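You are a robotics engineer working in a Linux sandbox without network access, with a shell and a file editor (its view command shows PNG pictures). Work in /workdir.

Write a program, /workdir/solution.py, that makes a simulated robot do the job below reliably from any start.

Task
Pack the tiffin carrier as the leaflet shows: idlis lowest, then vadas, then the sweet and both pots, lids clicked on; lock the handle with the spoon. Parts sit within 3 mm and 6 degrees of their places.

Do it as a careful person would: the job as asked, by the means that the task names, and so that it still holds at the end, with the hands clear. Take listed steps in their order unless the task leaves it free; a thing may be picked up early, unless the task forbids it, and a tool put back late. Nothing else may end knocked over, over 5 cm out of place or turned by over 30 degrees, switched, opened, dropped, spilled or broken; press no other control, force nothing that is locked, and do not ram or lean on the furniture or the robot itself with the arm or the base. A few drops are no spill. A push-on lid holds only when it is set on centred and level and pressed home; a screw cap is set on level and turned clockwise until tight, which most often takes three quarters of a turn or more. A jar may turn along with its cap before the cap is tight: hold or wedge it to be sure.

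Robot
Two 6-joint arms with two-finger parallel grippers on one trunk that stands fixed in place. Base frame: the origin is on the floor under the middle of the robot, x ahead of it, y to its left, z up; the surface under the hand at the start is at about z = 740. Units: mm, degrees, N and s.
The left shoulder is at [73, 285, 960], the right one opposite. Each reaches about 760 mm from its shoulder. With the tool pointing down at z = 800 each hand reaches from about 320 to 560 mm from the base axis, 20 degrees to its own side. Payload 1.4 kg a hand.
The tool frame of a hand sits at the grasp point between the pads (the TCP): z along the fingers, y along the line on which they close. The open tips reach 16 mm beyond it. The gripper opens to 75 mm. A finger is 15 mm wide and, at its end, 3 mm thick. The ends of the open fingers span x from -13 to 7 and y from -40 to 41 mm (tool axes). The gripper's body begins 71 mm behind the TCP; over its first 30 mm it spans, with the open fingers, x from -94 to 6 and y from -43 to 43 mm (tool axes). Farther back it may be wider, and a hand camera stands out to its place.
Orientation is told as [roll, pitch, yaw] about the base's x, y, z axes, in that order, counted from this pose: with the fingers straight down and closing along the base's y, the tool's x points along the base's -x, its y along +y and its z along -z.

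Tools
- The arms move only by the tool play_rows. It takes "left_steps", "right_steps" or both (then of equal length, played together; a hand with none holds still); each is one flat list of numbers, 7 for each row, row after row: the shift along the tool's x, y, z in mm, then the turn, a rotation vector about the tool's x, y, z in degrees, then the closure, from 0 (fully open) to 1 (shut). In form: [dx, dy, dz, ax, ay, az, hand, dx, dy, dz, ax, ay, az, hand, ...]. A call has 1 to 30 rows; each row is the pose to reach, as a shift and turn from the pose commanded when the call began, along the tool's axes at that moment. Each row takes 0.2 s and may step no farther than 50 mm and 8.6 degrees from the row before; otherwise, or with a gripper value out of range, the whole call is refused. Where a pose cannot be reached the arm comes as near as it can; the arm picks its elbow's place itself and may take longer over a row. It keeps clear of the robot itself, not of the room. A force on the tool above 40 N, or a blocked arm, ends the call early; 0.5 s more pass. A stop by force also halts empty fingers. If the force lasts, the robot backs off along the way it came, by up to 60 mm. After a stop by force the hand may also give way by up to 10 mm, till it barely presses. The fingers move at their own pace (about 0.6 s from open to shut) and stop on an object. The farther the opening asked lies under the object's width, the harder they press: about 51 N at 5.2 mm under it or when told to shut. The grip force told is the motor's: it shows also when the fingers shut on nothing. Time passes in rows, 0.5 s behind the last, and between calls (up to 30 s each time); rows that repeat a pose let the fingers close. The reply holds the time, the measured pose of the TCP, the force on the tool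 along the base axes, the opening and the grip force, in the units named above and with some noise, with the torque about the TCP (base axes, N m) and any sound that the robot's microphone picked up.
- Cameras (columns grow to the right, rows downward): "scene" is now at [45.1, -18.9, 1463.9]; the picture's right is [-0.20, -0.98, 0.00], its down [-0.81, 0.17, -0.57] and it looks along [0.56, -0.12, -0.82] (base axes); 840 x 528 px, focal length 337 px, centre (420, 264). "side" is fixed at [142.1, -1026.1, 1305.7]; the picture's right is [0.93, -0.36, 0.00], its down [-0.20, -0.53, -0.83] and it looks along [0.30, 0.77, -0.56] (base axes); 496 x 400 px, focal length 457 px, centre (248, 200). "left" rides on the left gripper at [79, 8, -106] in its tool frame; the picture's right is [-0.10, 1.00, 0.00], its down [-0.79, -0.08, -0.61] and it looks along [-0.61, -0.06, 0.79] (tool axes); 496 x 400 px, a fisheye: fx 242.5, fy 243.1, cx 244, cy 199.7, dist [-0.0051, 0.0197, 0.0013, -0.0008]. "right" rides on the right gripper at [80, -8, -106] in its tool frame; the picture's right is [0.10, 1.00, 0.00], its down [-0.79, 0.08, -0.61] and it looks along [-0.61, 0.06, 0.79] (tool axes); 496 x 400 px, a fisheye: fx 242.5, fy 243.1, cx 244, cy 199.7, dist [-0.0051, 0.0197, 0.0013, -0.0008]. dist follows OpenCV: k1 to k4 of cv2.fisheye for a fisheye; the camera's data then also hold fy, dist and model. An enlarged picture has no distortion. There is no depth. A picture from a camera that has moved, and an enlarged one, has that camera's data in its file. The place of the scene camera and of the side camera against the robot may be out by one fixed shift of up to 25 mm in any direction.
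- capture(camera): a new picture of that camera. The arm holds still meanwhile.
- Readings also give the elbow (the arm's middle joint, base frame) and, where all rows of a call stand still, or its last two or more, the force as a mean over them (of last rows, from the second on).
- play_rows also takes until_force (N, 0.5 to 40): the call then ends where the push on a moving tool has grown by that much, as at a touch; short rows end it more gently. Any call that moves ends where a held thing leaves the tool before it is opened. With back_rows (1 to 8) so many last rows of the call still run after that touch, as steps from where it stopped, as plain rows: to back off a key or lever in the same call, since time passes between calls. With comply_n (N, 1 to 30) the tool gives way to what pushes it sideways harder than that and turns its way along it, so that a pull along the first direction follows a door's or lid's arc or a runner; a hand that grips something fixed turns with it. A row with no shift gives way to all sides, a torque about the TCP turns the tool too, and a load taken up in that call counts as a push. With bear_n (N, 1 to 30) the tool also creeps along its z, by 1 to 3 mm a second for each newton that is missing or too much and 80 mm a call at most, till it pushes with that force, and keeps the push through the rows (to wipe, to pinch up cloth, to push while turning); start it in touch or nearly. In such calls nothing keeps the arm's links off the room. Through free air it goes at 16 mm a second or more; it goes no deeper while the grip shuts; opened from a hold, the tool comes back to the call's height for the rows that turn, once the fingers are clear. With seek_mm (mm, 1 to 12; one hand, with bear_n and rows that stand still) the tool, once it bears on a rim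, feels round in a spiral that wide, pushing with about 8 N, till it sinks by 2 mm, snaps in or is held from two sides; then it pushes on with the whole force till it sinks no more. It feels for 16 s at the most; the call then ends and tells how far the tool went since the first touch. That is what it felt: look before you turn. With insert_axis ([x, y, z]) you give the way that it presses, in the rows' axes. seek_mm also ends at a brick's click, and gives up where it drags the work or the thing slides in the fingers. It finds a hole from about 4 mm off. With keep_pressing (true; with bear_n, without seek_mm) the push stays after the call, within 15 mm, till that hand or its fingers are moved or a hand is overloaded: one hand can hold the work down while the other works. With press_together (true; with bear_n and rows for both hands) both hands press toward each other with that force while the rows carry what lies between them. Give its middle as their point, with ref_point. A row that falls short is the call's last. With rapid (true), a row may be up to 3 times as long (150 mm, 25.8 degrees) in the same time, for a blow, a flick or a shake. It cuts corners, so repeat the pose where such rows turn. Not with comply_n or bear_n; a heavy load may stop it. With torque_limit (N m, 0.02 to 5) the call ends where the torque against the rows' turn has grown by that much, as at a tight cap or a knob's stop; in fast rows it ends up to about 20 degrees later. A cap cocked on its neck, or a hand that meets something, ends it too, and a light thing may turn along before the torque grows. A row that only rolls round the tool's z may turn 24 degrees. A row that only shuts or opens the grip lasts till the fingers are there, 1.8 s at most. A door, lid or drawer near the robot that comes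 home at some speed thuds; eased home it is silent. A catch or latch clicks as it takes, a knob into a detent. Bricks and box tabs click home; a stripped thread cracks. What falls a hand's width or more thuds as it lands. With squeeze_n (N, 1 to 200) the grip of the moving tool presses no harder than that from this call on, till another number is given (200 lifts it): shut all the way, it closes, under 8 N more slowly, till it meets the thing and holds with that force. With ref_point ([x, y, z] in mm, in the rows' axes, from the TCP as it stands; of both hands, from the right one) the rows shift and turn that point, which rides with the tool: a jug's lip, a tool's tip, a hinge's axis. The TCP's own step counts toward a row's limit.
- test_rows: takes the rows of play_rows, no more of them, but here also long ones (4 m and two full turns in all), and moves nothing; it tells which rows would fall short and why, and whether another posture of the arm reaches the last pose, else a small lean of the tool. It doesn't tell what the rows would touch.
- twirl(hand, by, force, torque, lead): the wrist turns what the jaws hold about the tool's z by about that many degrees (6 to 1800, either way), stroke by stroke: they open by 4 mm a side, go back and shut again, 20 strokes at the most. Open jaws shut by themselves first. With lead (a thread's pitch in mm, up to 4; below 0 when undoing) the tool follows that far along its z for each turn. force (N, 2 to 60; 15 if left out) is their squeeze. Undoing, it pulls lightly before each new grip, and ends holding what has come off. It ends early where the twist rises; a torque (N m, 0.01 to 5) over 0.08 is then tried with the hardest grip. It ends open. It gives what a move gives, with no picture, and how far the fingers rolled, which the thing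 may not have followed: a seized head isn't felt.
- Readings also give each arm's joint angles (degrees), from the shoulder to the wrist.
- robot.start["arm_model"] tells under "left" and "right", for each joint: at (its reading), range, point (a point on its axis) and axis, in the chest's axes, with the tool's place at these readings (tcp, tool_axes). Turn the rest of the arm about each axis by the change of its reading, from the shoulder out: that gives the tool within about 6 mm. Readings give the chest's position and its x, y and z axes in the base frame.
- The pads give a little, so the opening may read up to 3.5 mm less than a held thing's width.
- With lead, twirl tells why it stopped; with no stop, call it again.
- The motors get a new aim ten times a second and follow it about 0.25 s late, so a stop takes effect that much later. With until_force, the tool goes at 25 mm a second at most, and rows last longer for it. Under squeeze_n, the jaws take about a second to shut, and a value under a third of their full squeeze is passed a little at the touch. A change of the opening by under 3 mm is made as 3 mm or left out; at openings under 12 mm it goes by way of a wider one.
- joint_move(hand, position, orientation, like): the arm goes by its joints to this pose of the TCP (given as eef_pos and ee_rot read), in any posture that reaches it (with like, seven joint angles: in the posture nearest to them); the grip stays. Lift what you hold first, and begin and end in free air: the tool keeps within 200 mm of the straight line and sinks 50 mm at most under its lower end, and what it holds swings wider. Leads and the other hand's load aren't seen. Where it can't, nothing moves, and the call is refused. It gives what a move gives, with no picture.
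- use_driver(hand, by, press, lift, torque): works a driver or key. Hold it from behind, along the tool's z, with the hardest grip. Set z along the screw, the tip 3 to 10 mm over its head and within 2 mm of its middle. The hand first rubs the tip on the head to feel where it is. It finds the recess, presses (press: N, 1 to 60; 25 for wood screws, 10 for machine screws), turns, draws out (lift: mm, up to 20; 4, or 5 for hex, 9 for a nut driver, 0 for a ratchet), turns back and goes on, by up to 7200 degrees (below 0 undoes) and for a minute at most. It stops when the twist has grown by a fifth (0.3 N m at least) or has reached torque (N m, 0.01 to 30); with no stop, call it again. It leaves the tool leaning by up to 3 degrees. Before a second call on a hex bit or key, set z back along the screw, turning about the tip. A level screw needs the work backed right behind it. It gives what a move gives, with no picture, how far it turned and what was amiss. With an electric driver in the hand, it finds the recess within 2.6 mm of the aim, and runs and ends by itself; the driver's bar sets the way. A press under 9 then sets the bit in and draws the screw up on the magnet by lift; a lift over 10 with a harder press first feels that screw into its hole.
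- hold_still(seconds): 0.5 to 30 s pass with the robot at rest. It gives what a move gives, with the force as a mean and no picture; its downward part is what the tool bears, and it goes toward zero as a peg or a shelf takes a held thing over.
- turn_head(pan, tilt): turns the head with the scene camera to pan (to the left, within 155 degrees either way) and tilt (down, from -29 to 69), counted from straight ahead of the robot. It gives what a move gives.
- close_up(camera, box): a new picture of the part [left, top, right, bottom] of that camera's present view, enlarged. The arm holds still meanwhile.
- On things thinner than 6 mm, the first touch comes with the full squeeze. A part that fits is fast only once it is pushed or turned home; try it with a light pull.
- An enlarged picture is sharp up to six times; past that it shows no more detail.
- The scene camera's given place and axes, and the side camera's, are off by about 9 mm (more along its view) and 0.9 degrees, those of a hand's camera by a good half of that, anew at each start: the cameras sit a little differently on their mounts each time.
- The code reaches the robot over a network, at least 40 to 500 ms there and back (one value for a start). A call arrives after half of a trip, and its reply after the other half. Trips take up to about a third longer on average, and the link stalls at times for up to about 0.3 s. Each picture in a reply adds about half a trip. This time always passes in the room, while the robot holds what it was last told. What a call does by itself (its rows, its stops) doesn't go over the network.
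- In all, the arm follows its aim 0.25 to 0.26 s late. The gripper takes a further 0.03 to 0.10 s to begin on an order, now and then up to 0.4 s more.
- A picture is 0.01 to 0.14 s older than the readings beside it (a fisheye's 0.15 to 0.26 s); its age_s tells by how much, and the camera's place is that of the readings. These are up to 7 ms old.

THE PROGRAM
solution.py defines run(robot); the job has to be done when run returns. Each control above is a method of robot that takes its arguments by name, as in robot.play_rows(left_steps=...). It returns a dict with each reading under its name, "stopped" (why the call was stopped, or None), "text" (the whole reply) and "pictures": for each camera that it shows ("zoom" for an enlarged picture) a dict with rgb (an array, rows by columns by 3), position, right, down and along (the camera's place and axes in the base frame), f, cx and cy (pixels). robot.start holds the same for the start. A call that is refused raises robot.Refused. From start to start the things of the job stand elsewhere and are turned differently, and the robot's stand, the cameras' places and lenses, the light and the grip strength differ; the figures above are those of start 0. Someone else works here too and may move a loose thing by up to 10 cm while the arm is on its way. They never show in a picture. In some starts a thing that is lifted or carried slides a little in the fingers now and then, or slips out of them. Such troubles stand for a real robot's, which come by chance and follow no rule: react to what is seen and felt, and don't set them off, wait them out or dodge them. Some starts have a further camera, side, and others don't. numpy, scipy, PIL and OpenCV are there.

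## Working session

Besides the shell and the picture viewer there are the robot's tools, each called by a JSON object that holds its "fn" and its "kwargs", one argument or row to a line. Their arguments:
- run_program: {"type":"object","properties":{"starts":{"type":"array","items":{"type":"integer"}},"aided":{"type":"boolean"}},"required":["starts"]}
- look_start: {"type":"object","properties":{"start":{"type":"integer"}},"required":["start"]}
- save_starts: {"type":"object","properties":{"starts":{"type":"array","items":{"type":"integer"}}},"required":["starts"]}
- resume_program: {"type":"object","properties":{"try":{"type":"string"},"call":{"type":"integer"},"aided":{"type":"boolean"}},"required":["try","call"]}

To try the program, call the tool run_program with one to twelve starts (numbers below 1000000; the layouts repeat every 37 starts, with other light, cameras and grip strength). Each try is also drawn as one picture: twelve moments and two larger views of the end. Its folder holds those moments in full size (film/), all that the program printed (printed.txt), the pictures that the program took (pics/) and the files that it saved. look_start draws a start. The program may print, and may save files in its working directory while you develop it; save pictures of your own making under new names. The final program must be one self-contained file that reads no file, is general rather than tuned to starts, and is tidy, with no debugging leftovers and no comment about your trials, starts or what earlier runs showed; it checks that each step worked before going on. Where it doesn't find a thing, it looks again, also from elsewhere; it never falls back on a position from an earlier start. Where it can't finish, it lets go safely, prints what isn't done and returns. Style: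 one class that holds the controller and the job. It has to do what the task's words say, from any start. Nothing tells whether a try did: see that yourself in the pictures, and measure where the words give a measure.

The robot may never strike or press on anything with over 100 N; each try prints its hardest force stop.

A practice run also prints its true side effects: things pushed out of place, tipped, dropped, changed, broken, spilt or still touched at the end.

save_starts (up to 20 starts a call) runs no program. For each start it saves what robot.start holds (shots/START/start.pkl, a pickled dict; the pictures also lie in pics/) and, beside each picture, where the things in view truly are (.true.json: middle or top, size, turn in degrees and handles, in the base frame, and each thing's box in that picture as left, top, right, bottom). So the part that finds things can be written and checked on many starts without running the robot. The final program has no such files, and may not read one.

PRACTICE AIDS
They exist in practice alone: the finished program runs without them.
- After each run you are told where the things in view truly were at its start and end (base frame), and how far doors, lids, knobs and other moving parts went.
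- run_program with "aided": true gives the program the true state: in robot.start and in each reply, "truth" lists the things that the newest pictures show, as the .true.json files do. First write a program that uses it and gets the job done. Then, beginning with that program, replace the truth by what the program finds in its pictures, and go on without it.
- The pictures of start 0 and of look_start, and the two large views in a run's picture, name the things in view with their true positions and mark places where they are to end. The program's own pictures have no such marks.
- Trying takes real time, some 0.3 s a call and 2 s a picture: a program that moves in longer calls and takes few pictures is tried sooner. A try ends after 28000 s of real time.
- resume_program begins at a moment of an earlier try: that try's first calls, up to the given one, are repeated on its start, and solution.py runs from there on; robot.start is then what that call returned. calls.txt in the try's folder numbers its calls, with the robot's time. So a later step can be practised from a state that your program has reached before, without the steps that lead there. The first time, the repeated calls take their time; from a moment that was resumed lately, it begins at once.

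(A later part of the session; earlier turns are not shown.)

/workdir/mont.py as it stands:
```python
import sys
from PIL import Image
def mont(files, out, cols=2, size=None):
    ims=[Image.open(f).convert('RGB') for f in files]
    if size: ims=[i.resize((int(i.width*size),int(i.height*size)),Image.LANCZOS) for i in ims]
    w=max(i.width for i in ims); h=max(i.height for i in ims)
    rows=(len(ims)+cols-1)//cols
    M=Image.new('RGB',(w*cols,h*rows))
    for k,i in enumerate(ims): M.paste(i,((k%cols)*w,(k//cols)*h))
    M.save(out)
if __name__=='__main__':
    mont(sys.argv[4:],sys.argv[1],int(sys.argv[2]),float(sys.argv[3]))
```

```bash
cd /workdir; grep -v "^right_\|^chest\|^head" runs/003_start0/printed.txt | head -40; ls runs/003_start0/pics; cat runs/003_start0/pics/*zoom.json; P=runs/003_start0/pics; python3 mont.py /tmp/m.png 3 1 $P/*4_right.png $P/*zoom.png
```

```text
/workdir/runs/003_start0 ['.link', 'solution.py', 'printed.txt', 'pics'] True 2 solution.py
----- play_rows 0.99 [] ["left joints allow a turn about the tool's z of"]
time: 1.2
left_eef_pos: [273.7, 61.3, 977.6]
left_ee_rot: [-0.1, 0.0, -0.1]
left_wrist_force: [1.0, -0.7, 0.6]
left_ft_torque: [-0.01, -0.02, 0.03]
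left_finger_gap: 75.0
left_finger_force: 0.0
left_joint angles: [42.8, 17.3, 0.0, 85.1, 77.4, 89.9, 42.7]
left_elbow: [132.1, 233.0, 1212.0]
left joints allow a turn about the tool's z of: [170.0, -70.0]
----- test_rows 0.43 [] ['left hand would fall short']
left hand would fall short: row 1 (row 1: joint 4 at its end (1 is at the shoulder); short by 296.0 mm and 0.0 degrees; no clear posture reaches the last pose from here)
----- joint_move 1.44 [] []
time: 3.3
left_eef_pos: [252.0, 483.0, 998.7]
left_ee_rot: [0.8, -0.6, 30.1]
left_wrist_force: [0.2, -0.3, 0.6]
left_ft_torque: [0.02, -0.03, 0.01]
left_finger_gap: 75.0
left_finger_force: 0.0
left_joint angles: [-41.3, 7.4, 0.0, 92.4, 79.5, 90.7, -11.2]
left_elbow: [100.0, 336.0, 1221.9]
----- capture 1.59 ['right'] ['taken']
taken
----- close_up 1.58 ['zoom'] ['0.48 times; it has an f, cx and cy of its own']
0.48 times; it has an f, cx and cy of its own
----- close_up 1.39 ['zoom'] ['5.83 times; it has an f, cx and cy of its own']
5.83 times; it has an f, cx and cy of its own
----- hold_still 1.07 [] ['left_mean force', 'right_mean force']
time: 5.6
left_eef_pos: [251.9, 483.0, 998.7]
left_ee_rot: [0.8, -0.5, 30.2]
left_wrist_force: [0.8, 0.2, 0.6]
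left_mean force: [0.37, 0.44, -0.1]
left_ft_torque: [0.06, -0.01, -0.01]
left_finger_gap: 75.0
left_finger_force: 0.1
left_joint angles: [-41.3, 7.4, 0.0, 92.4, 79.6, 90.7, -11.2]
000_left.json
000_left.png
000_right.json
000_right.png
000_scene.json
000_scene.png
000_side.json
000_side.png
004_right.json
004_right.png
005_zoom.json
005_zoom.png
006_zoom.json
006_zoom.png
{"position": [247.5, -302.9, 1083.1], "right": [-0.0963, 0.9953, 0.0044], "down": [0.7858, 0.0734, 0.614], "along": [0.6109, 0.0626, -0.7892], "f": 115.7, "cx": 247.8, "cy": 247.8, "age_s": 0.224}{"position": [247.5, -303.0, 1083.1], "right": [-0.0963, 0.9953, 0.0044], "down": [0.7858, 0.0734, 0.614], "along": [0.6109, 0.0626, -0.7892], "f": 1414.8, "cx": 263.1, "cy": 345.2, "age_s": 0.227}
```

```bash
cd /workdir; python3 -c "
from PIL import Image
for n in ('005','006'): print(Image.open(f'runs/003_start0/pics/{n}_zoom.png').size)"
```

```text
(496, 496)
(496, 496)
```

View /tmp/m.png

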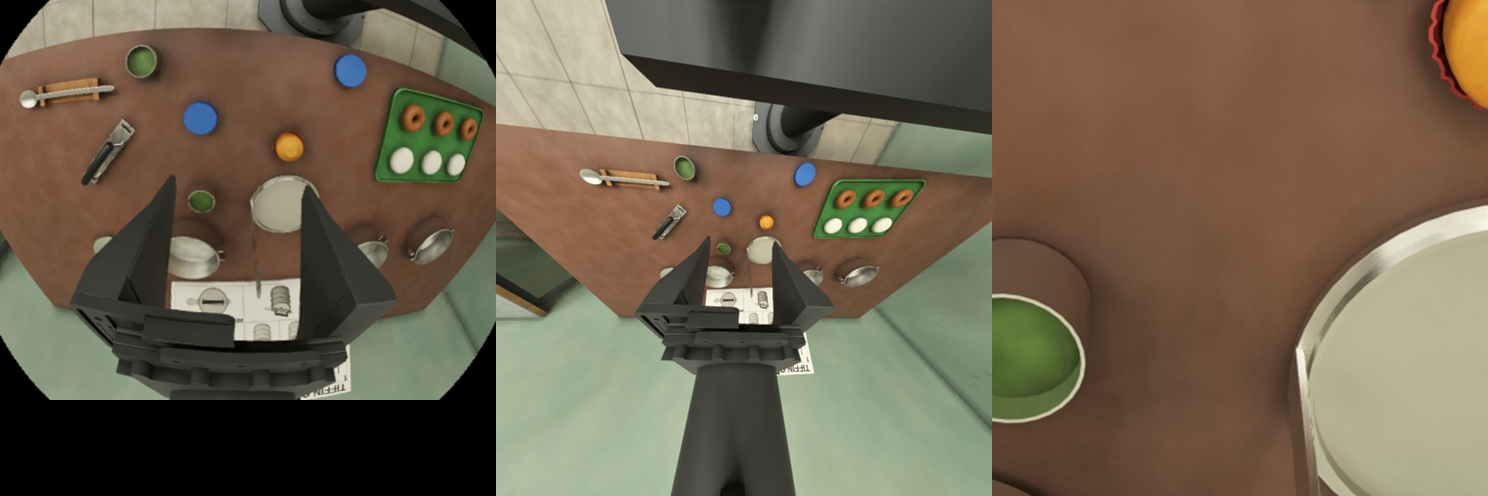

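```bash
mkdir -p /workdir/dev; cd /workdir; cat > dev/kin.py <<'EOF'
import numpy as np, pickle
from scipy.spatial.transform import Rotation as Ro
np.set_printoptions(precision=2,suppress=True,linewidth=200)
D=np.pi/180
R0=np.diag([-1.,1,-1])
def rx(a): c,s=np.cos(a*D),np.sin(a*D); return np.array([[1,0,0],[0,c,-s],[0,s,c]])
def ry(a): c,s=np.cos(a*D),np.sin(a*D); return np.array([[c,0,s],[0,1,0],[-s,0,c]])
def rz(a): c,s=np.cos(a*D),np.sin(a*D); return np.array([[c,-s,0],[s,c,0],[0,0,1]])
def pose(R=np.eye(3),p=(0,0,0)):
    T=np.eye(4); T[:3,:3]=R; T[:3,3]=p; return T
def inv(T): return pose(T[:3,:3].T,-T[:3,:3].T@T[:3,3])
def rotvec(R): return Ro.from_matrix(R).as_rotvec(degrees=True)
def expm(v): return pose(Ro.from_rotvec(v[3:6],degrees=True).as_matrix(),v[:3])
def logm(T): return np.r_[T[:3,3],rotvec(T[:3,:3])]
def app(T,P): return np.asarray(P,float)@T[:3,:3].T+T[:3,3]
def from_rpy(p,e): return pose(Ro.from_euler('xyz',e,degrees=True).as_matrix()@R0,p)
def to_rpy(T): return Ro.from_matrix(T[:3,:3]@R0).as_euler('xyz',degrees=True)
BASE={'left':np.array([60.,300,960]),'right':np.array([60.,-300,960])}
L1,L2,L3=264.,252.25,74.
WT=np.array([44.,0,166.3])
LIM=np.array([[-148,148],[-88,118],[2,175],[-88,88],[-88,88],[-118,118]],float)
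def fk(h,q):
    a,q2,q3,q4,sd,ro=q
    e1=(90-q2)*D; e2=(103.76-q2-q3)*D; th=180-q2-q3-q4
    r=20+L1*np.cos(e1)+L2*np.cos(e2)+L3*np.sin(th*D); z=L1*np.sin(e1)+L2*np.sin(e2)-L3*np.cos(th*D)
    W=BASE[h]+[r*np.cos(a*D),r*np.sin(a*D),z]
    R=rz(a)@ry(-th)@rx(sd)@R0@rz(ro)
    return pose(R,W+R@WT)
def ik(h,T):
    R=T[:3,:3]; W=T[:3,3]-R@WT-BASE[h]
    a=np.arctan2(W[1],W[0])/D
    M=rz(-a)@R; z=M[:,2]
    th=np.arctan2(z[0],-z[2])/D; sd=np.arcsin(np.clip(z[1],-1,1))/D
    N=(ry(-th)@rx(sd)@R0).T@M; ro=np.arctan2(N[1,0],N[0,0])/D
    r=np.hypot(W[0],W[1])-20-L3*np.sin(th*D); zz=W[2]+L3*np.cos(th*D)
    d=np.hypot(r,zz); c=(d*d-L1*L1-L2*L2)/(2*L1*L2)
    if abs(c)>1: return None
    b=np.arccos(c); e1=np.arctan2(zz,r)+np.arctan2(L2*np.sin(b),L1+L2*np.cos(b))
    q2=90-e1/D; q3=b/D+13.76; q4=180-th-q2-q3
    return np.array([a,q2,q3,q4,sd,ro])
def margin(q): return -99 if q is None else min((q-LIM[:,0]).min(),(LIM[:,1]-q).min(),q[2]-13.76)
def tool(p,az=0,tilt=0,roll=0): return pose(rz(az)@ry(-tilt)@R0@rz(roll),p)
def azim(h,p): return np.arctan2(p[1]-BASE[h][1],p[0]-BASE[h][0])/D
def meas(r,h): return from_rpy(r[h+'_eef_pos'],r[h+'_ee_rot'])
def qread(r,h):
    j=r[h+'_joint angles']; s=1 if h=='right' else -1
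    return np.array([s*j[0],j[1],j[3],j[4],-s*(j[5]-90),s*j[6]])
def campose(c): return pose(np.c_[c['right'],c['down'],c['along']],c['position'])
def project(c,P):
    P=np.atleast_2d(P)
    if 'dist' in c and c.get('model')=='fisheye':
        r=np.hypot(P[:,0],P[:,1]); t=np.arctan2(r,P[:,2]); k=c['dist']; t2=t*t
        td=t*(1+t2*(k[0]+t2*(k[1]+t2*(k[2]+t2*k[3]))))/np.maximum(r,1e-9)
        return np.c_[c['f']*td*P[:,0]+c['cx'],c['fy']*td*P[:,1]+c['cy']]
    return np.c_[c['f']*P[:,0]/P[:,2]+c['cx'],c['f']*P[:,1]/P[:,2]+c['cy']]
def rays(c,uv):
    uv=np.atleast_2d(np.asarray(uv,float))
    if 'dist' in c and c.get('model')=='fisheye':
        x=(uv[:,0]-c['cx'])/c['f']; y=(uv[:,1]-c['cy'])/c['fy']; td=np.maximum(np.hypot(x,y),1e-9); t=td.copy(); k=c['dist']
        for _ in range(8): t2=t*t; t=td/(1+t2*(k[0]+t2*(k[1]+t2*(k[2]+t2*k[3]))))
        return np.c_[np.sin(t)*x/td,np.sin(t)*y/td,np.cos(t)]
    v=np.c_[(uv[:,0]-c['cx'])/c['f'],(uv[:,1]-c['cy'])/c['f'],np.ones(len(uv))]
    return v/np.linalg.norm(v,axis=1)[:,None]
class Bot:
    def __init__(s,robot):
        s.robot=robot; s.r=robot.start; s.cmd={h:meas(s.r,h) for h in BASE}; s.grip={h:0. for h in BASE}; s.log=[]
    def jm(s,h,T):
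        s.r=s.robot.joint_move(hand=h,position=list(T[:3,3]),orientation=list(to_rpy(T))); s.cmd[h]=T.copy(); s.note(h,'jm')
    def note(s,h,kind,**k): s.log.append(dict(kind=kind,h=h,cmd=s.cmd[h].copy(),r={k:v for k,v in s.r.items() if k not in('pictures',)},**k))
    def go(s,h,T,step=30,turn=6,grip=None,hold=0,**kw):
        if grip is not None: s.grip[h]=grip
        v=logm(inv(s.cmd[h])@T); n=int(max(1,np.ceil(np.linalg.norm(v[:3])/step),np.ceil(np.linalg.norm(v[3:])/turn)))
        rows=[list(v*min(1,(i+1)/n))+[s.grip[h]] for i in range(n+hold)]
        s.r=s.robot.play_rows(**{h+'_steps':[float(x) for r in rows for x in r]},**kw); s.cmd[h]=T.copy(); s.note(h,'go')
        if s.r['stopped']: print('stopped',s.r['stopped'])
    def cap(s,cam,box=None):
        r=s.robot.capture(camera=cam) if box is None else s.robot.close_up(camera=cam,box=[float(b) for b in box])
        c=r['pictures'][cam if box is None else 'zoom']
        s.log.append(dict(kind='pic',h=cam,pic=c,r={k:v for k,v in s.r.items() if k not in('pictures',)},truth=r.get('truth')))
        return c
    def save(s): pickle.dump(s.log,open('log.pkl','wb'))
if __name__=='__main__':
    for st in (0,3,9):
        d=pickle.load(open(f'/workdir/shots/{st}/start.pkl','rb'))
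        for h in BASE: print(qread(d,h),ik(h,meas(d,h)),fk(h,qread(d,h))[:3,3],d[h+'_eef_pos'])
EOF
python3 dev/kin.py
cat > solution.py <<'EOF'
import sys; sys.path.insert(0,'/workdir/dev')
from kin import *
def run(robot):
    b=Bot(robot); rng=np.random.default_rng(1)
    b.log.append(dict(kind='start',r=robot.start))
    b.jm('right',tool([200,-560,1000],-60,0))
    h='left'
    b.jm(h,tool([350,200,950],azim(h,[350,200]),5))
    n=0
    while n<28:
        p=np.array([rng.uniform(300,600),rng.uniform(-20,330),rng.uniform(850,1000)])
        T=tool(p,azim(h,p)+rng.uniform(-25,25),rng.uniform(-5,35),rng.uniform(-80,80))
        if margin(ik(h,T))<6: continue
        C=T@pose(p=[79,8,-106]); al=T[:3,:3]@[-.61,0,.79]
        d=np.array([340,70,750])-C[:3,3]; 
        if al@d/np.linalg.norm(d)<0.75 or (T[:3,:3].T@d)[0]/np.linalg.norm(d)<-0.55 or C[2,3]<880: continue
        ok=all(margin(ik(h,b.cmd[h]@expm(logm(inv(b.cmd[h])@T)*t)))>2 for t in np.linspace(0,1,8))
        if not ok: continue
        b.go(h,T,40,8); b.cap(h); n+=1
        if n%4==0:
            for k in range(8):
                T=T@expm(rng.normal(size=6)*np.array([1,1,1,.3,.3,.3])*rng.choice([1,2,4]))
                b.go(h,T)
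            b.r=robot.hold_still(seconds=3); b.note(h,'hold')
    b.save()
EOF
```

```text
[-49.2  27.4  70.7  81.7  -0.1 -49. ] [-49.23  27.42  70.65  81.64  -0.12 -49.03] [272.8    2.2  978.92] [272.9, 1.7, 979.0]
[ 0.8  8.1 96.5 75.2  0.3  0.8] [ 0.8   8.11 96.47 75.22  0.3   0.8 ] [ 326.22 -294.8   977.22] [326.3, -294.8, 977.3]
[19.9  6.1 99.2 74.2  0.5 19.8] [19.86  6.11 99.19 74.18  0.56 19.76] [299.76 404.19 975.21] [299.9, 404.2, 975.2]
[-46.7   3.3  92.7  83.6  -0.6 -46.7] [-46.74   3.32  92.6   83.7   -0.63 -46.64] [ 211.44 -509.93 1017.46] [211.2, -510.0, 1017.8]
[35.3  4.7 95.6 78.9  0.6 35. ] [35.33  4.7  95.67 78.95  0.62 35.03] [257.21 472.68 997.83] [256.7, 472.6, 997.6]
[-31.1   4.3 101.2  73.9  -0.9 -30.9] [-31.04   4.3  101.23  73.96  -0.86 -30.84] [ 266.77 -454.17  975.29] [266.7, -453.6, 975.2]
```

{"fn": "run_program", "kwargs": {
  "starts": [0,37],
  "aided": true
}}

```text
start 0: the program ran to its end; ended at 159 s after 121 calls; force stops 0; side effects: none; picture: runs/004_start0/film.png
truly, at the start (base frame, mm): tiffin frame middle [496.0, -198.0, 833.0], turned 89.0 degrees; tiffin tin middle [595.0, -13.0, 766.0], turned -27.0 degrees; tiffin tin middle [592.0, -367.0, 766.0], turned 97.0 degrees; tiffin tin middle [566.0, 191.0, 766.0], turned -54.0 degrees; idli middle [366.0, 153.0, 755.0], turned -85.0 degrees; vada middle [288.0, 146.0, 754.0], turned -85.0 degrees; idli middle [372.0, 75.0, 755.0], turned -85.0 degrees; vada middle [294.0, 69.0, 754.0], turned -85.0 degrees; idli middle [378.0, -3.0, 755.0], turned -85.0 degrees; vada middle [301.0, -9.0, 754.0], turned -85.0 degrees; chutney pot middle [264.0, -421.0, 755.0], turned -159.0 degrees; chutney pot middle [476.0, -341.0, 755.0], turned 57.0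 degrees; laddoo sweet middle [379.0, -215.0, 758.0], turned -168.0 degrees; tiffin lid middle [652.0, -545.0, 752.0], turned 178.0 degrees; carrying handle middle [407.0, -504.0, 765.0], turned 135.0 degrees; tiffin spoon middle [298.0, -566.0, 754.0], turned -90.0 degrees
truly, at the end (base frame, mm): tiffin frame middle [496.0, -198.0, 833.0], turned 89.0 degrees; tiffin tin middle [595.0, -13.0, 766.0], turned -27.0 degrees; tiffin tin middle [592.0, -367.0, 766.0], turned 97.0 degrees; tiffin tin middle [566.0, 191.0, 766.0], turned -54.0 degrees; idli middle [366.0, 153.0, 755.0], turned -85.0 degrees; vada middle [288.0, 146.0, 754.0], turned -85.0 degrees; idli middle [372.0, 75.0, 755.0], turned -85.0 degrees; vada middle [294.0, 69.0, 754.0], turned -85.0 degrees; idli middle [378.0, -3.0, 755.0], turned -85.0 degrees; vada middle [301.0, -9.0, 754.0], turned -85.0 degrees; chutney pot middle [264.0, -421.0, 755.0], turned -159.0 degrees; chutney pot middle [476.0, -341.0, 755.0], turned 57.0 degrees; laddoo sweet middle [379.0, -215.0, 758.0], turned -168.0 degrees; tiffin lid middle [652.0, -545.0, 752.0], turned 178.0 degrees; carrying handle middle [407.0, -504.0, 765.0], turned 135.0 degrees; tiffin spoon middle [298.0, -566.0, 754.0], turned -90.0 degrees

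start 37: the program ran to its end; ended at 161 s after 121 calls; force stops 0; side effects: none; picture: runs/004_start37/film.png
truly, at the start (base frame, mm): tiffin frame middle [496.0, -198.0, 833.0], turned 89.0 degrees; tiffin tin middle [595.0, -13.0, 766.0], turned -27.0 degrees; tiffin tin middle [592.0, -367.0, 766.0], turned 97.0 degrees; tiffin tin middle [566.0, 191.0, 766.0], turned -54.0 degrees; idli middle [366.0, 153.0, 755.0], turned -85.0 degrees; vada middle [288.0, 146.0, 754.0], turned -85.0 degrees; idli middle [372.0, 75.0, 755.0], turned -85.0 degrees; vada middle [294.0, 69.0, 754.0], turned -85.0 degrees; idli middle [378.0, -3.0, 755.0], turned -85.0 degrees; vada middle [301.0, -9.0, 754.0], turned -85.0 degrees; chutney pot middle [264.0, -421.0, 755.0], turned -159.0 degrees; chutney pot middle [476.0, -341.0, 755.0], turned 57.0 degrees; laddoo sweet middle [379.0, -215.0, 758.0], turned -168.0 degrees; tiffin lid middle [652.0, -545.0, 752.0], turned 178.0 degrees; carrying handle middle [407.0, -504.0, 765.0], turned 135.0 degrees; tiffin spoon middle [298.0, -566.0, 754.0], turned -90.0 degrees
truly, at the end (base frame, mm): tiffin frame middle [496.0, -198.0, 833.0], turned 89.0 degrees; tiffin tin middle [595.0, -13.0, 766.0], turned -27.0 degrees; tiffin tin middle [592.0, -367.0, 766.0], turned 97.0 degrees; tiffin tin middle [566.0, 191.0, 766.0], turned -54.0 degrees; idli middle [366.0, 153.0, 755.0], turned -85.0 degrees; vada middle [288.0, 146.0, 754.0], turned -85.0 degrees; idli middle [372.0, 75.0, 755.0], turned -85.0 degrees; vada middle [294.0, 69.0, 754.0], turned -85.0 degrees; idli middle [378.0, -3.0, 755.0], turned -85.0 degrees; vada middle [301.0, -9.0, 754.0], turned -85.0 degrees; chutney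 pot middle [264.0, -421.0, 755.0], turned -159.0 degrees; chutney pot middle [476.0, -341.0, 755.0], turned 57.0 degrees; laddoo sweet middle [379.0, -215.0, 758.0], turned -168.0 degrees; tiffin lid middle [652.0, -545.0, 752.0], turned 178.0 degrees; carrying handle middle [407.0, -504.0, 765.0], turned 135.0 degrees; tiffin spoon middle [298.0, -566.0, 754.0], turned -90.0 degrees
```

```bash
cd /workdir; stat -c '%n %w %y' runs/004_start*/solution.py runs/004_start*/log.pkl runs/004_start*/film.png; cat > /tmp/a.py <<'EOF'
import sys; sys.path.insert(0,'/workdir/dev')
from kin import *
L=pickle.load(open('runs/004_start0/log.pkl','rb'))
prev=None;n=0
for e in L:
    if e['kind'] in('go','jm','hold') and e['h']=='left':
        qc=ik('left',e['cmd']); M=meas(e['r'],'left'); qm=ik('left',M)
        if prev is not None: print(e['kind'][:2],'dcmd',qc-prev[0],'dq',qm-prev[1],'err',qm-qc,M[:3,3]-e['cmd'][:3,3])
        prev=(qc,qm); n+=1
        if n>32: break
EOF
python3 /tmp/a.py
```

```text
runs/004_start0/solution.py 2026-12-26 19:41:54.681083602 +0000 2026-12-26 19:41:54.685102689 +0000
runs/004_start37/solution.py 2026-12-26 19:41:55.425083594 +0000 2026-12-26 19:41:55.427102331 +0000
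runs/004_start0/log.pkl 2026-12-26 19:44:28.061082111 +0000 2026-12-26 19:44:28.229082109 +0000
runs/004_start37/log.pkl 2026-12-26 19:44:30.001082092 +0000 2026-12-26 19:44:30.053082091 +0000
runs/004_start0/film.png 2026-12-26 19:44:38.305082011 +0000 1970-01-01 00:00:00.000000000 +0000
runs/004_start37/film.png 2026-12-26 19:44:40.077081994 +0000 1970-01-01 00:00:00.000000000 +0000
go dcmd [-24.21  -1.76   1.09  -8.7   -1.22  81.67] dq [-23.92  -1.69   1.12  -8.22  -1.33  82.  ] err [ 0.17  0.39 -0.39  0.38  0.24 -0.21] [ 1.16  1.39 -0.55]
go dcmd [ 10.11 -21.68  32.18 -15.97  -4.68  -9.34] dq [  9.74 -21.79  32.21 -16.09  -4.55  -8.89] err [-0.19  0.28 -0.37  0.26  0.37  0.23] [ 0.82 -0.31  0.6 ]
go dcmd [ 21.67  19.83 -29.11  26.59   6.77 -43.1 ] dq [ 21.81  19.21 -28.4   26.17   6.2  -43.19] err [-0.05 -0.35  0.35 -0.16 -0.2   0.14] [-0.98 -0.57  0.11]
go dcmd [ -3.16   9.15 -15.51   7.92  -0.52 -52.34] dq [ -3.08   8.92 -15.33   7.7   -0.09 -52.26] err [ 0.02 -0.58  0.53 -0.37  0.23  0.22] [-0.57  1.13  0.74]
go dcmd [-0.03  1.36 -0.97  0.47 -0.7  -0.44] dq [ 0.04  1.52 -1.03  0.45 -0.61 -0.57] err [ 0.09 -0.43  0.47 -0.4   0.33  0.1 ] [0.03 1.56 0.13]
go dcmd [-0.35 -1.65  2.6  -2.83  0.6  -1.79] dq [-0.22 -0.68  1.97 -2.23 -0.1  -1.61] err [ 0.22  0.54 -0.16  0.21 -0.38  0.27] [-0.09  0.37 -1.98]
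go dcmd [ 0.19 -0.51  0.2   0.79 -0.23  0.75] dq [ 0.2  -0.51  0.24  0.5  -0.01  0.6 ] err [ 0.23  0.53 -0.13 -0.08 -0.16  0.11] [ 1.17  0.62 -2.3 ]
go dcmd [-0.02 -0.76  0.84 -0.83 -0.01 -0.06] dq [-0.11 -1.09  1.02 -0.83 -0.03  0.  ] err [ 0.14  0.2   0.05 -0.08 -0.18  0.18] [ 0.21  0.36 -1.25]
go dcmd [-0.24  0.43 -0.46  0.34  0.08 -0.28] dq [-0.1   0.08 -0.04  0.18  0.01 -0.1 ] err [ 0.29 -0.15  0.48 -0.25 -0.25  0.36] [-0.71  1.37 -1.14]
go dcmd [-0.45  1.37 -2.22  3.53  0.75 -0.6 ] dq [-0.69  1.13 -2.38  3.6   0.79 -0.8 ] err [ 0.05 -0.39  0.32 -0.18 -0.21  0.16] [-0.74 -0.03  0.73]
go dcmd [ 0.18  0.03 -0.09 -0.05 -0.23  0.18] dq [ 0.29 -0.07 -0.06 -0.04 -0.14  0.09] err [ 0.17 -0.49  0.35 -0.18 -0.11  0.08] [-0.59  0.81  1.14]
go dcmd [-0.   -1.28  1.84 -1.78 -0.42 -1.48] dq [-0.2  -0.64  1.42 -1.49 -0.1  -1.4 ] err [-0.03  0.15 -0.06  0.12  0.21  0.15] [-0.11  0.6  -0.5 ]
ho dcmd [0. 0. 0. 0. 0. 0.] dq [ 0.03 -0.03  0.07 -0.03 -0.    0.03] err [-0.    0.11  0.    0.08  0.21  0.18] [-0.21  0.8  -0.6 ]
go dcmd [-30.14  16.87 -15.08  -7.71   1.87  52.2 ] dq [-30.16  16.6  -15.19  -7.53   1.66  51.56] err [-0.02 -0.15 -0.11  0.27 -0.01 -0.47] [-0.85  0.16  1.49]
go dcmd [  3.66 -40.23  36.12 -17.9   -7.45   1.33] dq [  3.33 -39.9   35.47 -17.83  -6.84   1.43] err [-0.35  0.19 -0.76  0.34  0.6  -0.37] [ 0.85 -1.43  2.95]
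go dcmd [40.05 21.52  3.82  2.4   5.45  3.15] dq [40.38 20.94  4.82  2.27  4.61  3.37] err [-0.01 -0.39  0.24  0.21 -0.24 -0.15] [-1.77 -0.81  1.05]
go dcmd [-40.26  29.14 -41.45  10.48  -0.73  -9.51] dq [-40.18  29.26 -41.73  10.32  -0.46  -9.41] err [ 0.06 -0.27 -0.04  0.04  0.03 -0.04] [0.71 0.05 2.1 ]
go dcmd [-0.05  0.37 -0.54  0.02 -0.31 -1.27] dq [-0.08  0.46 -0.64  0.24 -0.14 -0.87] err [ 0.04 -0.19 -0.14  0.26  0.2   0.35] [0.75 0.8  2.02]
go dcmd [-0.78 -2.18  4.37 -3.75  0.41 -0.69] dq [-0.63 -1.17  3.69 -3.26 -0.01 -0.64] err [ 0.19  0.82 -0.81  0.75 -0.22  0.4 ] [ 0.43  1.05 -2.35]
go dcmd [ 0.55 -0.09 -0.65  0.75 -1.19 -0.38] dq [ 0.24 -0.07 -0.4   0.59 -0.66 -0.55] err [-0.11  0.83 -0.56  0.59  0.3   0.22] [-0.64  0.88 -3.39]
go dcmd [ 0.03  0.16 -0.36  0.26  0.04 -0.19] dq [ 0.05 -0.12  0.14 -0.16  0.07 -0.15] err [-0.09  0.55 -0.05  0.17  0.34  0.26] [-0.69  1.3  -3.55]
go dcmd [-0.06 -0.21  0.02  0.46  0.04 -0.19] dq [-0.01 -0.5   0.15  0.03  0.01 -0.12] err [-0.05  0.27  0.08 -0.27  0.31  0.33] [ 0.76  0.37 -2.28]
go dcmd [-0.55 -2.99  4.02 -2.6  -0.49 -0.57] dq [-0.28 -2.81  3.59 -1.98 -0.53 -0.7 ] err [ 0.23  0.45 -0.35  0.35  0.26  0.19] [ 1.42  2.16 -1.56]
go dcmd [ 0.42  0.37 -1.44  1.26  0.79 -2.52] dq [ 0.25  0.06 -1.14  1.01  0.21 -2.35] err [ 0.05  0.13 -0.05  0.11 -0.32  0.37] [-0.44  0.02 -0.69]
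go dcmd [-0.09 -0.37  0.77 -0.92 -0.11  0.09] dq [-0.1  -0.   -0.02 -0.32  0.12 -0.01] err [ 0.04  0.5  -0.83  0.7  -0.09  0.27] [ 0.55 -0.23  0.1 ]
ho dcmd [0. 0. 0. 0. 0. 0.] dq [-0.02 -0.    0.   -0.    0.   -0.02] err [ 0.02  0.49 -0.83  0.7  -0.09  0.25] [ 0.45 -0.33  0.1 ]
go dcmd [  9.29 -24.98  21.26   4.57   1.78 -34.24] dq [  8.99 -25.31  22.06   3.61   1.81 -34.57] err [-0.29  0.16 -0.04 -0.25 -0.06 -0.08] [-0.06 -2.16 -0.77]
go dcmd [ 34.32   5.29  14.27 -11.91  -0.17  44.83] dq [ 34.67   4.48  14.49 -11.79  -0.16  44.68] err [ 0.06 -0.65  0.18 -0.13 -0.05 -0.22] [ 0.55 -0.01  2.29]
go dcmd [ -2.64  -4.83 -28.52  24.65   1.03  -2.26] dq [ -2.58  -4.26 -28.51  24.59   1.    -1.86] err [ 0.13 -0.08  0.19 -0.19 -0.09  0.18] [ 0.05  0.6  -0.46]
go dcmd [-39.32   0.61  14.46 -18.06  -0.88  51.15] dq [-39.43   0.63  14.17 -17.59  -0.59  50.75] err [ 0.02 -0.06 -0.1   0.28  0.21 -0.22] [-0.23  1.07  0.84]
go dcmd [ 0.67  0.99 -1.38  0.91 -0.88 -0.7 ] dq [ 0.37  1.23 -1.62  0.81 -0.67 -0.51] err [-0.28  0.17 -0.33  0.18  0.41 -0.03] [ 0.31 -1.09  0.74]
go dcmd [-1.04  1.24 -2.76  3.03  0.75 -1.89] dq [-0.6   0.46 -1.75  2.33  0.21 -1.54] err [ 0.15 -0.61  0.68 -0.52 -0.13  0.31] [-0.07  0.97  0.61]
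```

```bash
cd /workdir; cat > /tmp/a.py <<'EOF'
import sys; sys.path.insert(0,'/workdir/dev')
from kin import *
import cv2
from PIL import Image
ims=[]
for run in ('004_start0','004_start37'):
  L=pickle.load(open(f'runs/{run}/log.pkl','rb'))
  tr=L[0]['r']['truth']
  for e in [e for e in L if e['kind']=='pic'][:4]:
    c=e['pic']; im=c['rgb'].copy(); C=inv(campose(c))
    for t in tr:
        u=project(c,app(C,t['centre']))[0]; cv2.circle(im,(int(u[0]),int(u[1])),3,(255,0,255),-1)
    ims.append(im)
Image.fromarray(np.vstack([np.hstack(ims[:4]),np.hstack(ims[4:])])).save('/tmp/m.png')
EOF
python3 /tmp/a.py
```

```text
(no output)
```

View /tmp/m.png

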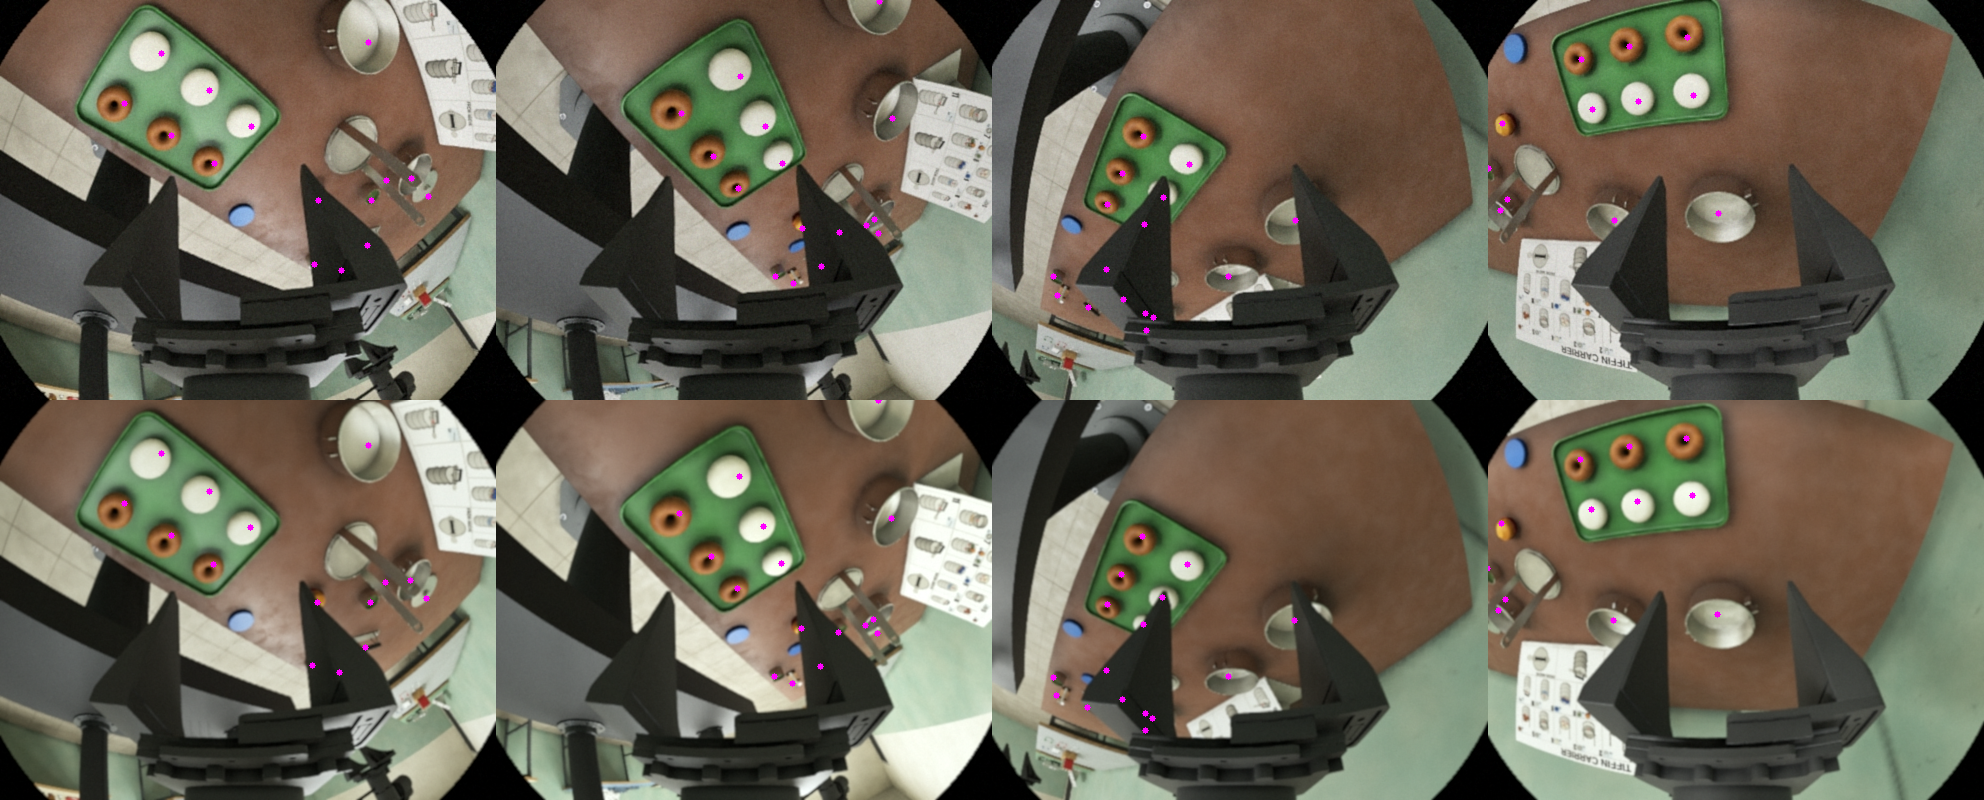

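```bash
cd /workdir; cat > dev/cal0.py <<'EOF'
import sys; sys.path.insert(0,'/workdir/dev')
from kin import *
import cv2
from scipy import ndimage as ni
from scipy.optimize import least_squares
def blobs(c):
    im=cv2.GaussianBlur(c['rgb'].astype(np.float32),(0,0),0.6); r,g,b=im[...,0],im[...,1],im[...,2]
    gr=(g-r)/(g+r+10)
    green=(gr>0.09)&((g-b)/(g+b+10)>0.08)
    lab,n=ni.label(green); 
    out=[]
    fill=ni.binary_fill_holes(green)&~green
    lab,n=ni.label(fill)
    for i in range(1,n+1):
        m=lab==i
        if m.sum()<150: continue
        ys,xs=np.nonzero(m); v=rays(c,np.c_[xs,ys]+0.5); 
        t=np.arccos(v[:,2]); w=np.sin(t)/np.maximum(t,1e-6)
        d=(v*w[:,None]).sum(0); col=im[m].mean(0)
        out.append(('idli' if col[2]>0.6*col[0] else 'vada',d/np.linalg.norm(d),w.sum()/c['f']**2))
    return out
def load(run,h='left'):
    L=pickle.load(open(f'/workdir/runs/{run}/log.pkl','rb')); tr=L[0]['r']['truth']
    F=[t for t in tr if t['name'] in('idli','vada')]
    P=np.array([t['centre'] for t in F]); 
    # regularise on the 78 mm grid
    c0=P.mean(0); G=np.array([[(-39 if t['name']=='vada' else 39),0] for t in F],float)
    u=P[[t['name']=='idli' for t in F]].mean(0)[:2]-P[[t['name']=='vada' for t in F]].mean(0)[:2]; u/=np.linalg.norm(u); w=np.array([-u[1],u[0]])
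    G[:,1]=np.round((P[:,:2]-c0[:2])@w/78)*78
    a=np.arctan2((G[:,0]*(P[:,1]-c0[1])-G[:,1]*(P[:,0]-c0[0])).sum(),(G*(P[:,:2]-c0[:2])).sum())/D
    P[:,:2]=G@rz(a)[:2,:2].T+c0[:2]
    obs=[]
    for e in L:
        if e['kind']!='pic' or e['h']!=h: continue
        c=e['pic']; C=campose(c); M=meas(e['r'],h); o=[]
        for k,d,ar in blobs(c):
            V=app(inv(C),P); V/=np.linalg.norm(V,axis=1)[:,None]
            ang=np.arccos(V@d)/D+99*np.array([t['name']!=k for t in F]); j=ang.argmin()
            if ang[j]<6: o.append((P[j],d))
        if len(o)>=4: obs.append((ik(h,M),M,inv(M)@C,np.array([x[0] for x in o]),np.array([x[1] for x in o]),e))
    return obs
def res(C,P,d):
    V=app(inv(C),P); V/=np.linalg.norm(V,axis=1)[:,None]; return ((V-d)*242).ravel()
if __name__=='__main__':
  for run in sys.argv[1:]:
    obs=load(run)
    for q,M,X,P,d,e in obs:
        s=least_squares(lambda v:res(M@expm(v)@X,P,d),np.zeros(6))
        print(len(P),q.round(0),s.x,round(np.sqrt((s.fun**2).sum()/(2*len(P)-6)),2))
    def f(v): return np.concatenate([res(fk('left',q+v[:6])@X@expm(v[6:12]),P,d) for q,M,X,P,d,e in obs]+[v[:6]/5,v[6:9]/10,v[9:12]/1])
    s=least_squares(f,np.zeros(12)); print('offsets',s.x,np.sqrt((s.fun**2).mean()*1.5))
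EOF
python3 dev/cal0.py 004_start0 004_start37
```

```text
6 [-43.  11.  97.  57.  -1.  81.] [ 0.43  6.55  3.04 -0.99 -2.52  1.01] 0.61
6 [-33. -10. 129.  41.  -6.  73.] [-9.52  3.27 -0.13 -1.96 -0.25  2.53] 0.1
6 [-15.  18.  86.  75.   1. -23.] [-1.99  2.18 -1.68  0.39 -1.53  1.74] 0.07
4 [-46.  34.  72.  68.   2.  25.] [-3.58 -0.35  1.46 -1.69 -1.59  1.67] 0.06
4 [-42.  -6. 107.  50.  -5.  26.] [-7.13 -1.24  0.11 -1.2  -1.32  2.57] 0.03
4 [-42.  44.  70.  63.  -1.  20.] [-4.48  0.34  0.56 -1.91 -1.49  1.87] 0.21
6 [-34.  15.  98.  62.   0. -20.] [-1.46 -0.16  1.16  0.05 -1.45  2.02] 0.08
6 [-1. 15. 84. 75.  1. 23.] [-3.64  2.25 -4.15 -0.93 -1.98  1.73] 0.07
6 [-41.  16.  98.  58.   0.  74.] [-6.75  8.54  4.   -0.34 -1.15  1.94] 0.54
6 [-25.  15.  98.  64.  -0.  -9.] [-3.15  1.44 -0.53 -0.28 -1.49  1.74] 0.06
5 [-34.  -8. 117.  43.  -5.  43.] [-8.59  0.47 -1.35 -1.62 -0.78  2.63] 0.09
5 [-22.  17.  87.  75.   0.  26.] [-5.13 -0.87 -0.36 -1.23 -1.8   1.98] 0.09
6 [-34.  24.  80.  79.   2. -45.] [-0.73  2.74  1.64  1.07 -1.21  1.68] 0.09
4 [-52.  16. 106.  33.   9. -37.] [-2.01  3.53  1.2   0.47 -0.3   2.  ] 0.14
5 [-40.  32.  71.  74.  -0.  -8.] [-3.43  1.32  2.25 -0.22 -2.01  1.39] 0.1
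4 [-32.  17. 113.  46.  -1. -12.] [-3.36  1.43  0.6  -0.2  -1.3   2.06] 0.03
6 [-34.  12.  90.  74.  -1.  83.] [-9.44  7.05  0.49 -1.49 -0.48  1.93] 0.25
6 [-36.  16.  94.  52.  -2.  51.] [-6.31  2.96 -0.81 -1.62 -0.93  2.23] 0.22
offsets [ 0.43  0.43  0.45 -1.38 -1.26  2.28  0.78  2.25 -1.27 -0.5   0.77  0.56] 0.5261723288886724
6 [-43.  11.  97.  57.  -1.  81.] [ 2.72  5.49  4.11 -1.5  -0.99  1.69] 0.17
5 [-33. -10. 129.  41.  -6.  72.] [-1.86  4.71  2.98 -1.54 -0.04  2.4 ] 0.14
6 [-14.  18.  85.  75.   0. -23.] [ 7.99  4.3   3.59  1.11 -1.5   1.62] 0.07
4 [-45.  34.  72.  68.   2.  26.] [ 3.89  0.6   4.93 -1.21 -1.45  1.56] 0.07
4 [-42.  -6. 108.  49.  -5.  27.] [ 2.04 -1.74  4.   -0.99 -1.09  2.55] 0.05
4 [-42.  44.  71.  62.  -1.  20.] [ 3.71  2.92  4.65 -0.86 -1.17  1.72] 0.08
6 [-34.  15.  98.  62.   0. -19.] [ 7.72  1.82  5.19  0.71 -1.35  2.04] 0.07
4 [-1. 15. 84. 76.  1. 23.] [ 5.24  2.38  1.18 -0.5  -1.87  1.71] 0.09
6 [-41.  16.  98.  58.   0.  74.] [ 2.91  6.95  5.19 -0.86 -1.32  1.67] 0.3
6 [-25.  15.  97.  64.   0.  -9.] [ 6.47  2.58  3.4   0.15 -1.43  1.59] 0.05
6 [-34.  -8. 117.  42.  -5.  44.] [ 0.23  1.56  2.38 -1.36 -0.99  2.44] 0.07
5 [-22.  17.  87.  75.   1.  26.] [ 3.46 -0.16  4.27 -0.74 -1.75  1.87] 0.02
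6 [-34.  24.  80.  79.   2. -45.] [ 7.01  3.73  5.11  1.28 -0.69  1.52] 0.05
5 [-37.  38.  70.  74.   1.  70.] [ 3.47  5.19  6.39 -1.49 -1.81  1.34] 0.35
5 [-52.  16. 107.  33.   9. -38.] [ 6.75  4.41  4.82  0.69 -0.1   1.69] 0.07
4 [-40.  47.  65.  63.  -0. -32.] [ 5.53  6.29  5.51  1.42 -0.27  1.7 ] 0.07
5 [-40.  32.  71.  74.  -0.  -8.] [ 7.19  2.06  6.14  0.15 -1.76  1.63] 0.05
4 [-32.  17. 113.  46.  -1. -12.] [ 5.95  2.32  4.09  0.08 -1.02  1.88] 0.02
6 [-34.  12.  89.  75.  -1.  83.] [-0.42  5.39  4.2  -1.74 -0.51  1.66] 0.13
6 [-36.  16.  95.  52.  -2.  51.] [ 2.04  3.1   2.82 -1.38 -0.85  1.98] 0.09
4 [-20.  23.  87.  67.  -1. -49.] [13.25  7.07  2.84  2.23 -2.07  2.12] 0.02
offsets [ 0.3   0.41  0.3  -1.12 -1.3   1.83  3.7  -7.03 -3.46 -0.39  0.23  0.44] 0.5047627945277586
```

```bash
cd /workdir; cat > solution.py <<'EOF'
import sys; sys.path.insert(0,'/workdir/dev')
from kin import *
def zoom(b,cam,c0,P,half):
    C=inv(campose(c0)); v=app(C,P); u=project(c0,v)[0]; s=half*c0['f']/np.linalg.norm(v)
    return b.cap(cam,[u[0]-s*1.24,u[1]-s,u[0]+s*1.24,u[1]+s])
def run(robot):
    b=Bot(robot); h='right'
    b.log.append(dict(kind='start',r=robot.start))
    c0=robot.start['pictures']['side']; cp=c0['position']
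    b.jm('left',tool([250,480,1000],40,0))
    def facing(axis,p):
        mid=np.array(p,float)
        d=cp-mid; d/=np.linalg.norm(d)
        if axis=='z': z=d; x=np.array([0,0,-1.]); x-=z*(x@z); x/=np.linalg.norm(x); y=np.cross(z,x)
        else:
            z=np.array([0,0,-1.]); z-=d*(z@d); z/=np.linalg.norm(z)
            if axis=='-y': y=-d; x=np.cross(y,z)
            if axis=='x': x=d; y=np.cross(z,x)
            if axis=='-x': x=-d; y=np.cross(z,x)
        R=np.c_[x,y,z]
        return pose(R,mid-R@[-30,0,-60])
    for ax,p in (('-y',[380,-330,980]),('x',[380,-330,980]),('-x',[380,-330,980]),('z',[420,-450,1000])):
        T=facing(ax,p); print(ax,ik(h,T))
        try: b.jm(h,T)
        except robot.Refused as e: print(e); continue
        for g in (0,1):
            b.go(h,T,grip=g,hold=3)
            M=meas(b.r,h)
            zoom(b,'side',c0,app(M,[-30,0,-35]),70)
            zoom(b,'side',c0,app(M,[-20,0,-120]),160)
    b.save()
EOF
```

```text
(no output)
```

{"fn": "run_program", "kwargs": {
  "starts": [3]
}}

```text
start 3: the program crashed; ended at 6 s after 5 calls; force stops 0; side effects: none; picture: runs/005_start3/film.png
truly, at the start (base frame, mm): tiffin frame middle [488.0, -211.0, 833.0], turned -91.0 degrees; tiffin tin middle [619.0, -17.0, 766.0], turned 10.0 degrees; tiffin tin middle [475.0, -370.0, 766.0], turned 94.0 degrees; tiffin tin middle [694.0, 149.0, 766.0], turned -25.0 degrees; idli middle [432.0, 172.0, 755.0], turned -106.0 degrees; vada middle [357.0, 194.0, 754.0], turned -106.0 degrees; idli middle [410.0, 97.0, 755.0], turned -106.0 degrees; vada middle [335.0, 119.0, 754.0], turned -106.0 degrees; idli middle [388.0, 23.0, 755.0], turned -106.0 degrees; vada middle [314.0, 44.0, 754.0], turned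 -106.0 degrees; chutney pot middle [342.0, -275.0, 755.0], turned 58.0 degrees; chutney pot middle [316.0, -655.0, 755.0], turned 46.0 degrees; laddoo sweet middle [304.0, -83.0, 758.0], turned -31.0 degrees; tiffin lid middle [608.0, -519.0, 752.0], turned -88.0 degrees; carrying handle middle [436.0, -613.0, 765.0], turned -75.0 degrees; tiffin spoon middle [315.0, -504.0, 754.0], turned -83.0 degrees
truly, at the end (base frame, mm): tiffin frame middle [488.0, -211.0, 833.0], turned -91.0 degrees; tiffin tin middle [619.0, -17.0, 766.0], turned 10.0 degrees; tiffin tin middle [475.0, -370.0, 766.0], turned 94.0 degrees; tiffin tin middle [694.0, 149.0, 766.0], turned -25.0 degrees; idli middle [432.0, 172.0, 755.0], turned -106.0 degrees; vada middle [357.0, 194.0, 754.0], turned -106.0 degrees; idli middle [410.0, 97.0, 755.0], turned -106.0 degrees; vada middle [335.0, 119.0, 754.0], turned -106.0 degrees; idli middle [388.0, 23.0, 755.0], turned -106.0 degrees; vada middle [314.0, 44.0, 754.0], turned -106.0 degrees; chutney pot middle [342.0, -275.0, 755.0], turned 58.0 degrees; chutney pot middle [316.0, -655.0, 755.0], turned 46.0 degrees; laddoo sweet middle [304.0, -83.0, 758.0], turned -31.0 degrees; tiffin lid middle [608.0, -519.0, 752.0], turned -88.0 degrees; carrying handle middle [436.0, -613.0, 765.0], turned -75.0 degrees; tiffin spoon middle [315.0, -504.0, 754.0], turned -83.0 degrees
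-y [-4.03 16.17 99.92 65.54 -6.   15.3 ]
Traceback (most recent call last):
  File "solution.py", line 30, in run
    zoom(b,'side',c0,app(M,[-20,0,-120]),160)
    ~~~~^^^^^^^^^^^^^^^^^^^^^^^^^^^^^^^^^^^^^
  File "solution.py", line 5, in zoom
    return b.cap(cam,[u[0]-s*1.24,u[1]-s,u[0]+s*1.24,u[1]+s])
           ~~~~~^^^^^^^^^^^^^^^^^^^^^^^^^^^^^^^^^^^^^^^^^^^^^
  File "/workdir/dev/kin.py", line 77, in cap
    r=s.robot.capture(camera=cam) if box is None else s.robot.close_up(camera=cam,box=[float(b) for b in box])
                                                      ~~~~~~~~~~~~~~~~^^^^^^^^^^^^^^^^^^^^^^^^^^^^^^^^^^^^^^^^
Refused: -21.307535609998894 is not a number from 0 to 400
```

```bash
cd /workdir; python3 - <<'EOF'
s=open('solution.py').read()
s=s.replace("    return b.cap(cam,[u[0]-s*1.24,u[1]-s,u[0]+s*1.24,u[1]+s])","    u=np.clip(u,[s*1.24,s],[496-s*1.24,400-s])\n    return b.cap(cam,np.clip([u[0]-s*1.24,u[1]-s,u[0]+s*1.24,u[1]+s],0,[496,400,496,400]))")
s=s.replace("[380,-330,980]","[330,-380,930]").replace("[420,-450,1000]","[380,-500,950]")
open('solution.py','w').write(s)
EOF
```

```text
(no output)
```

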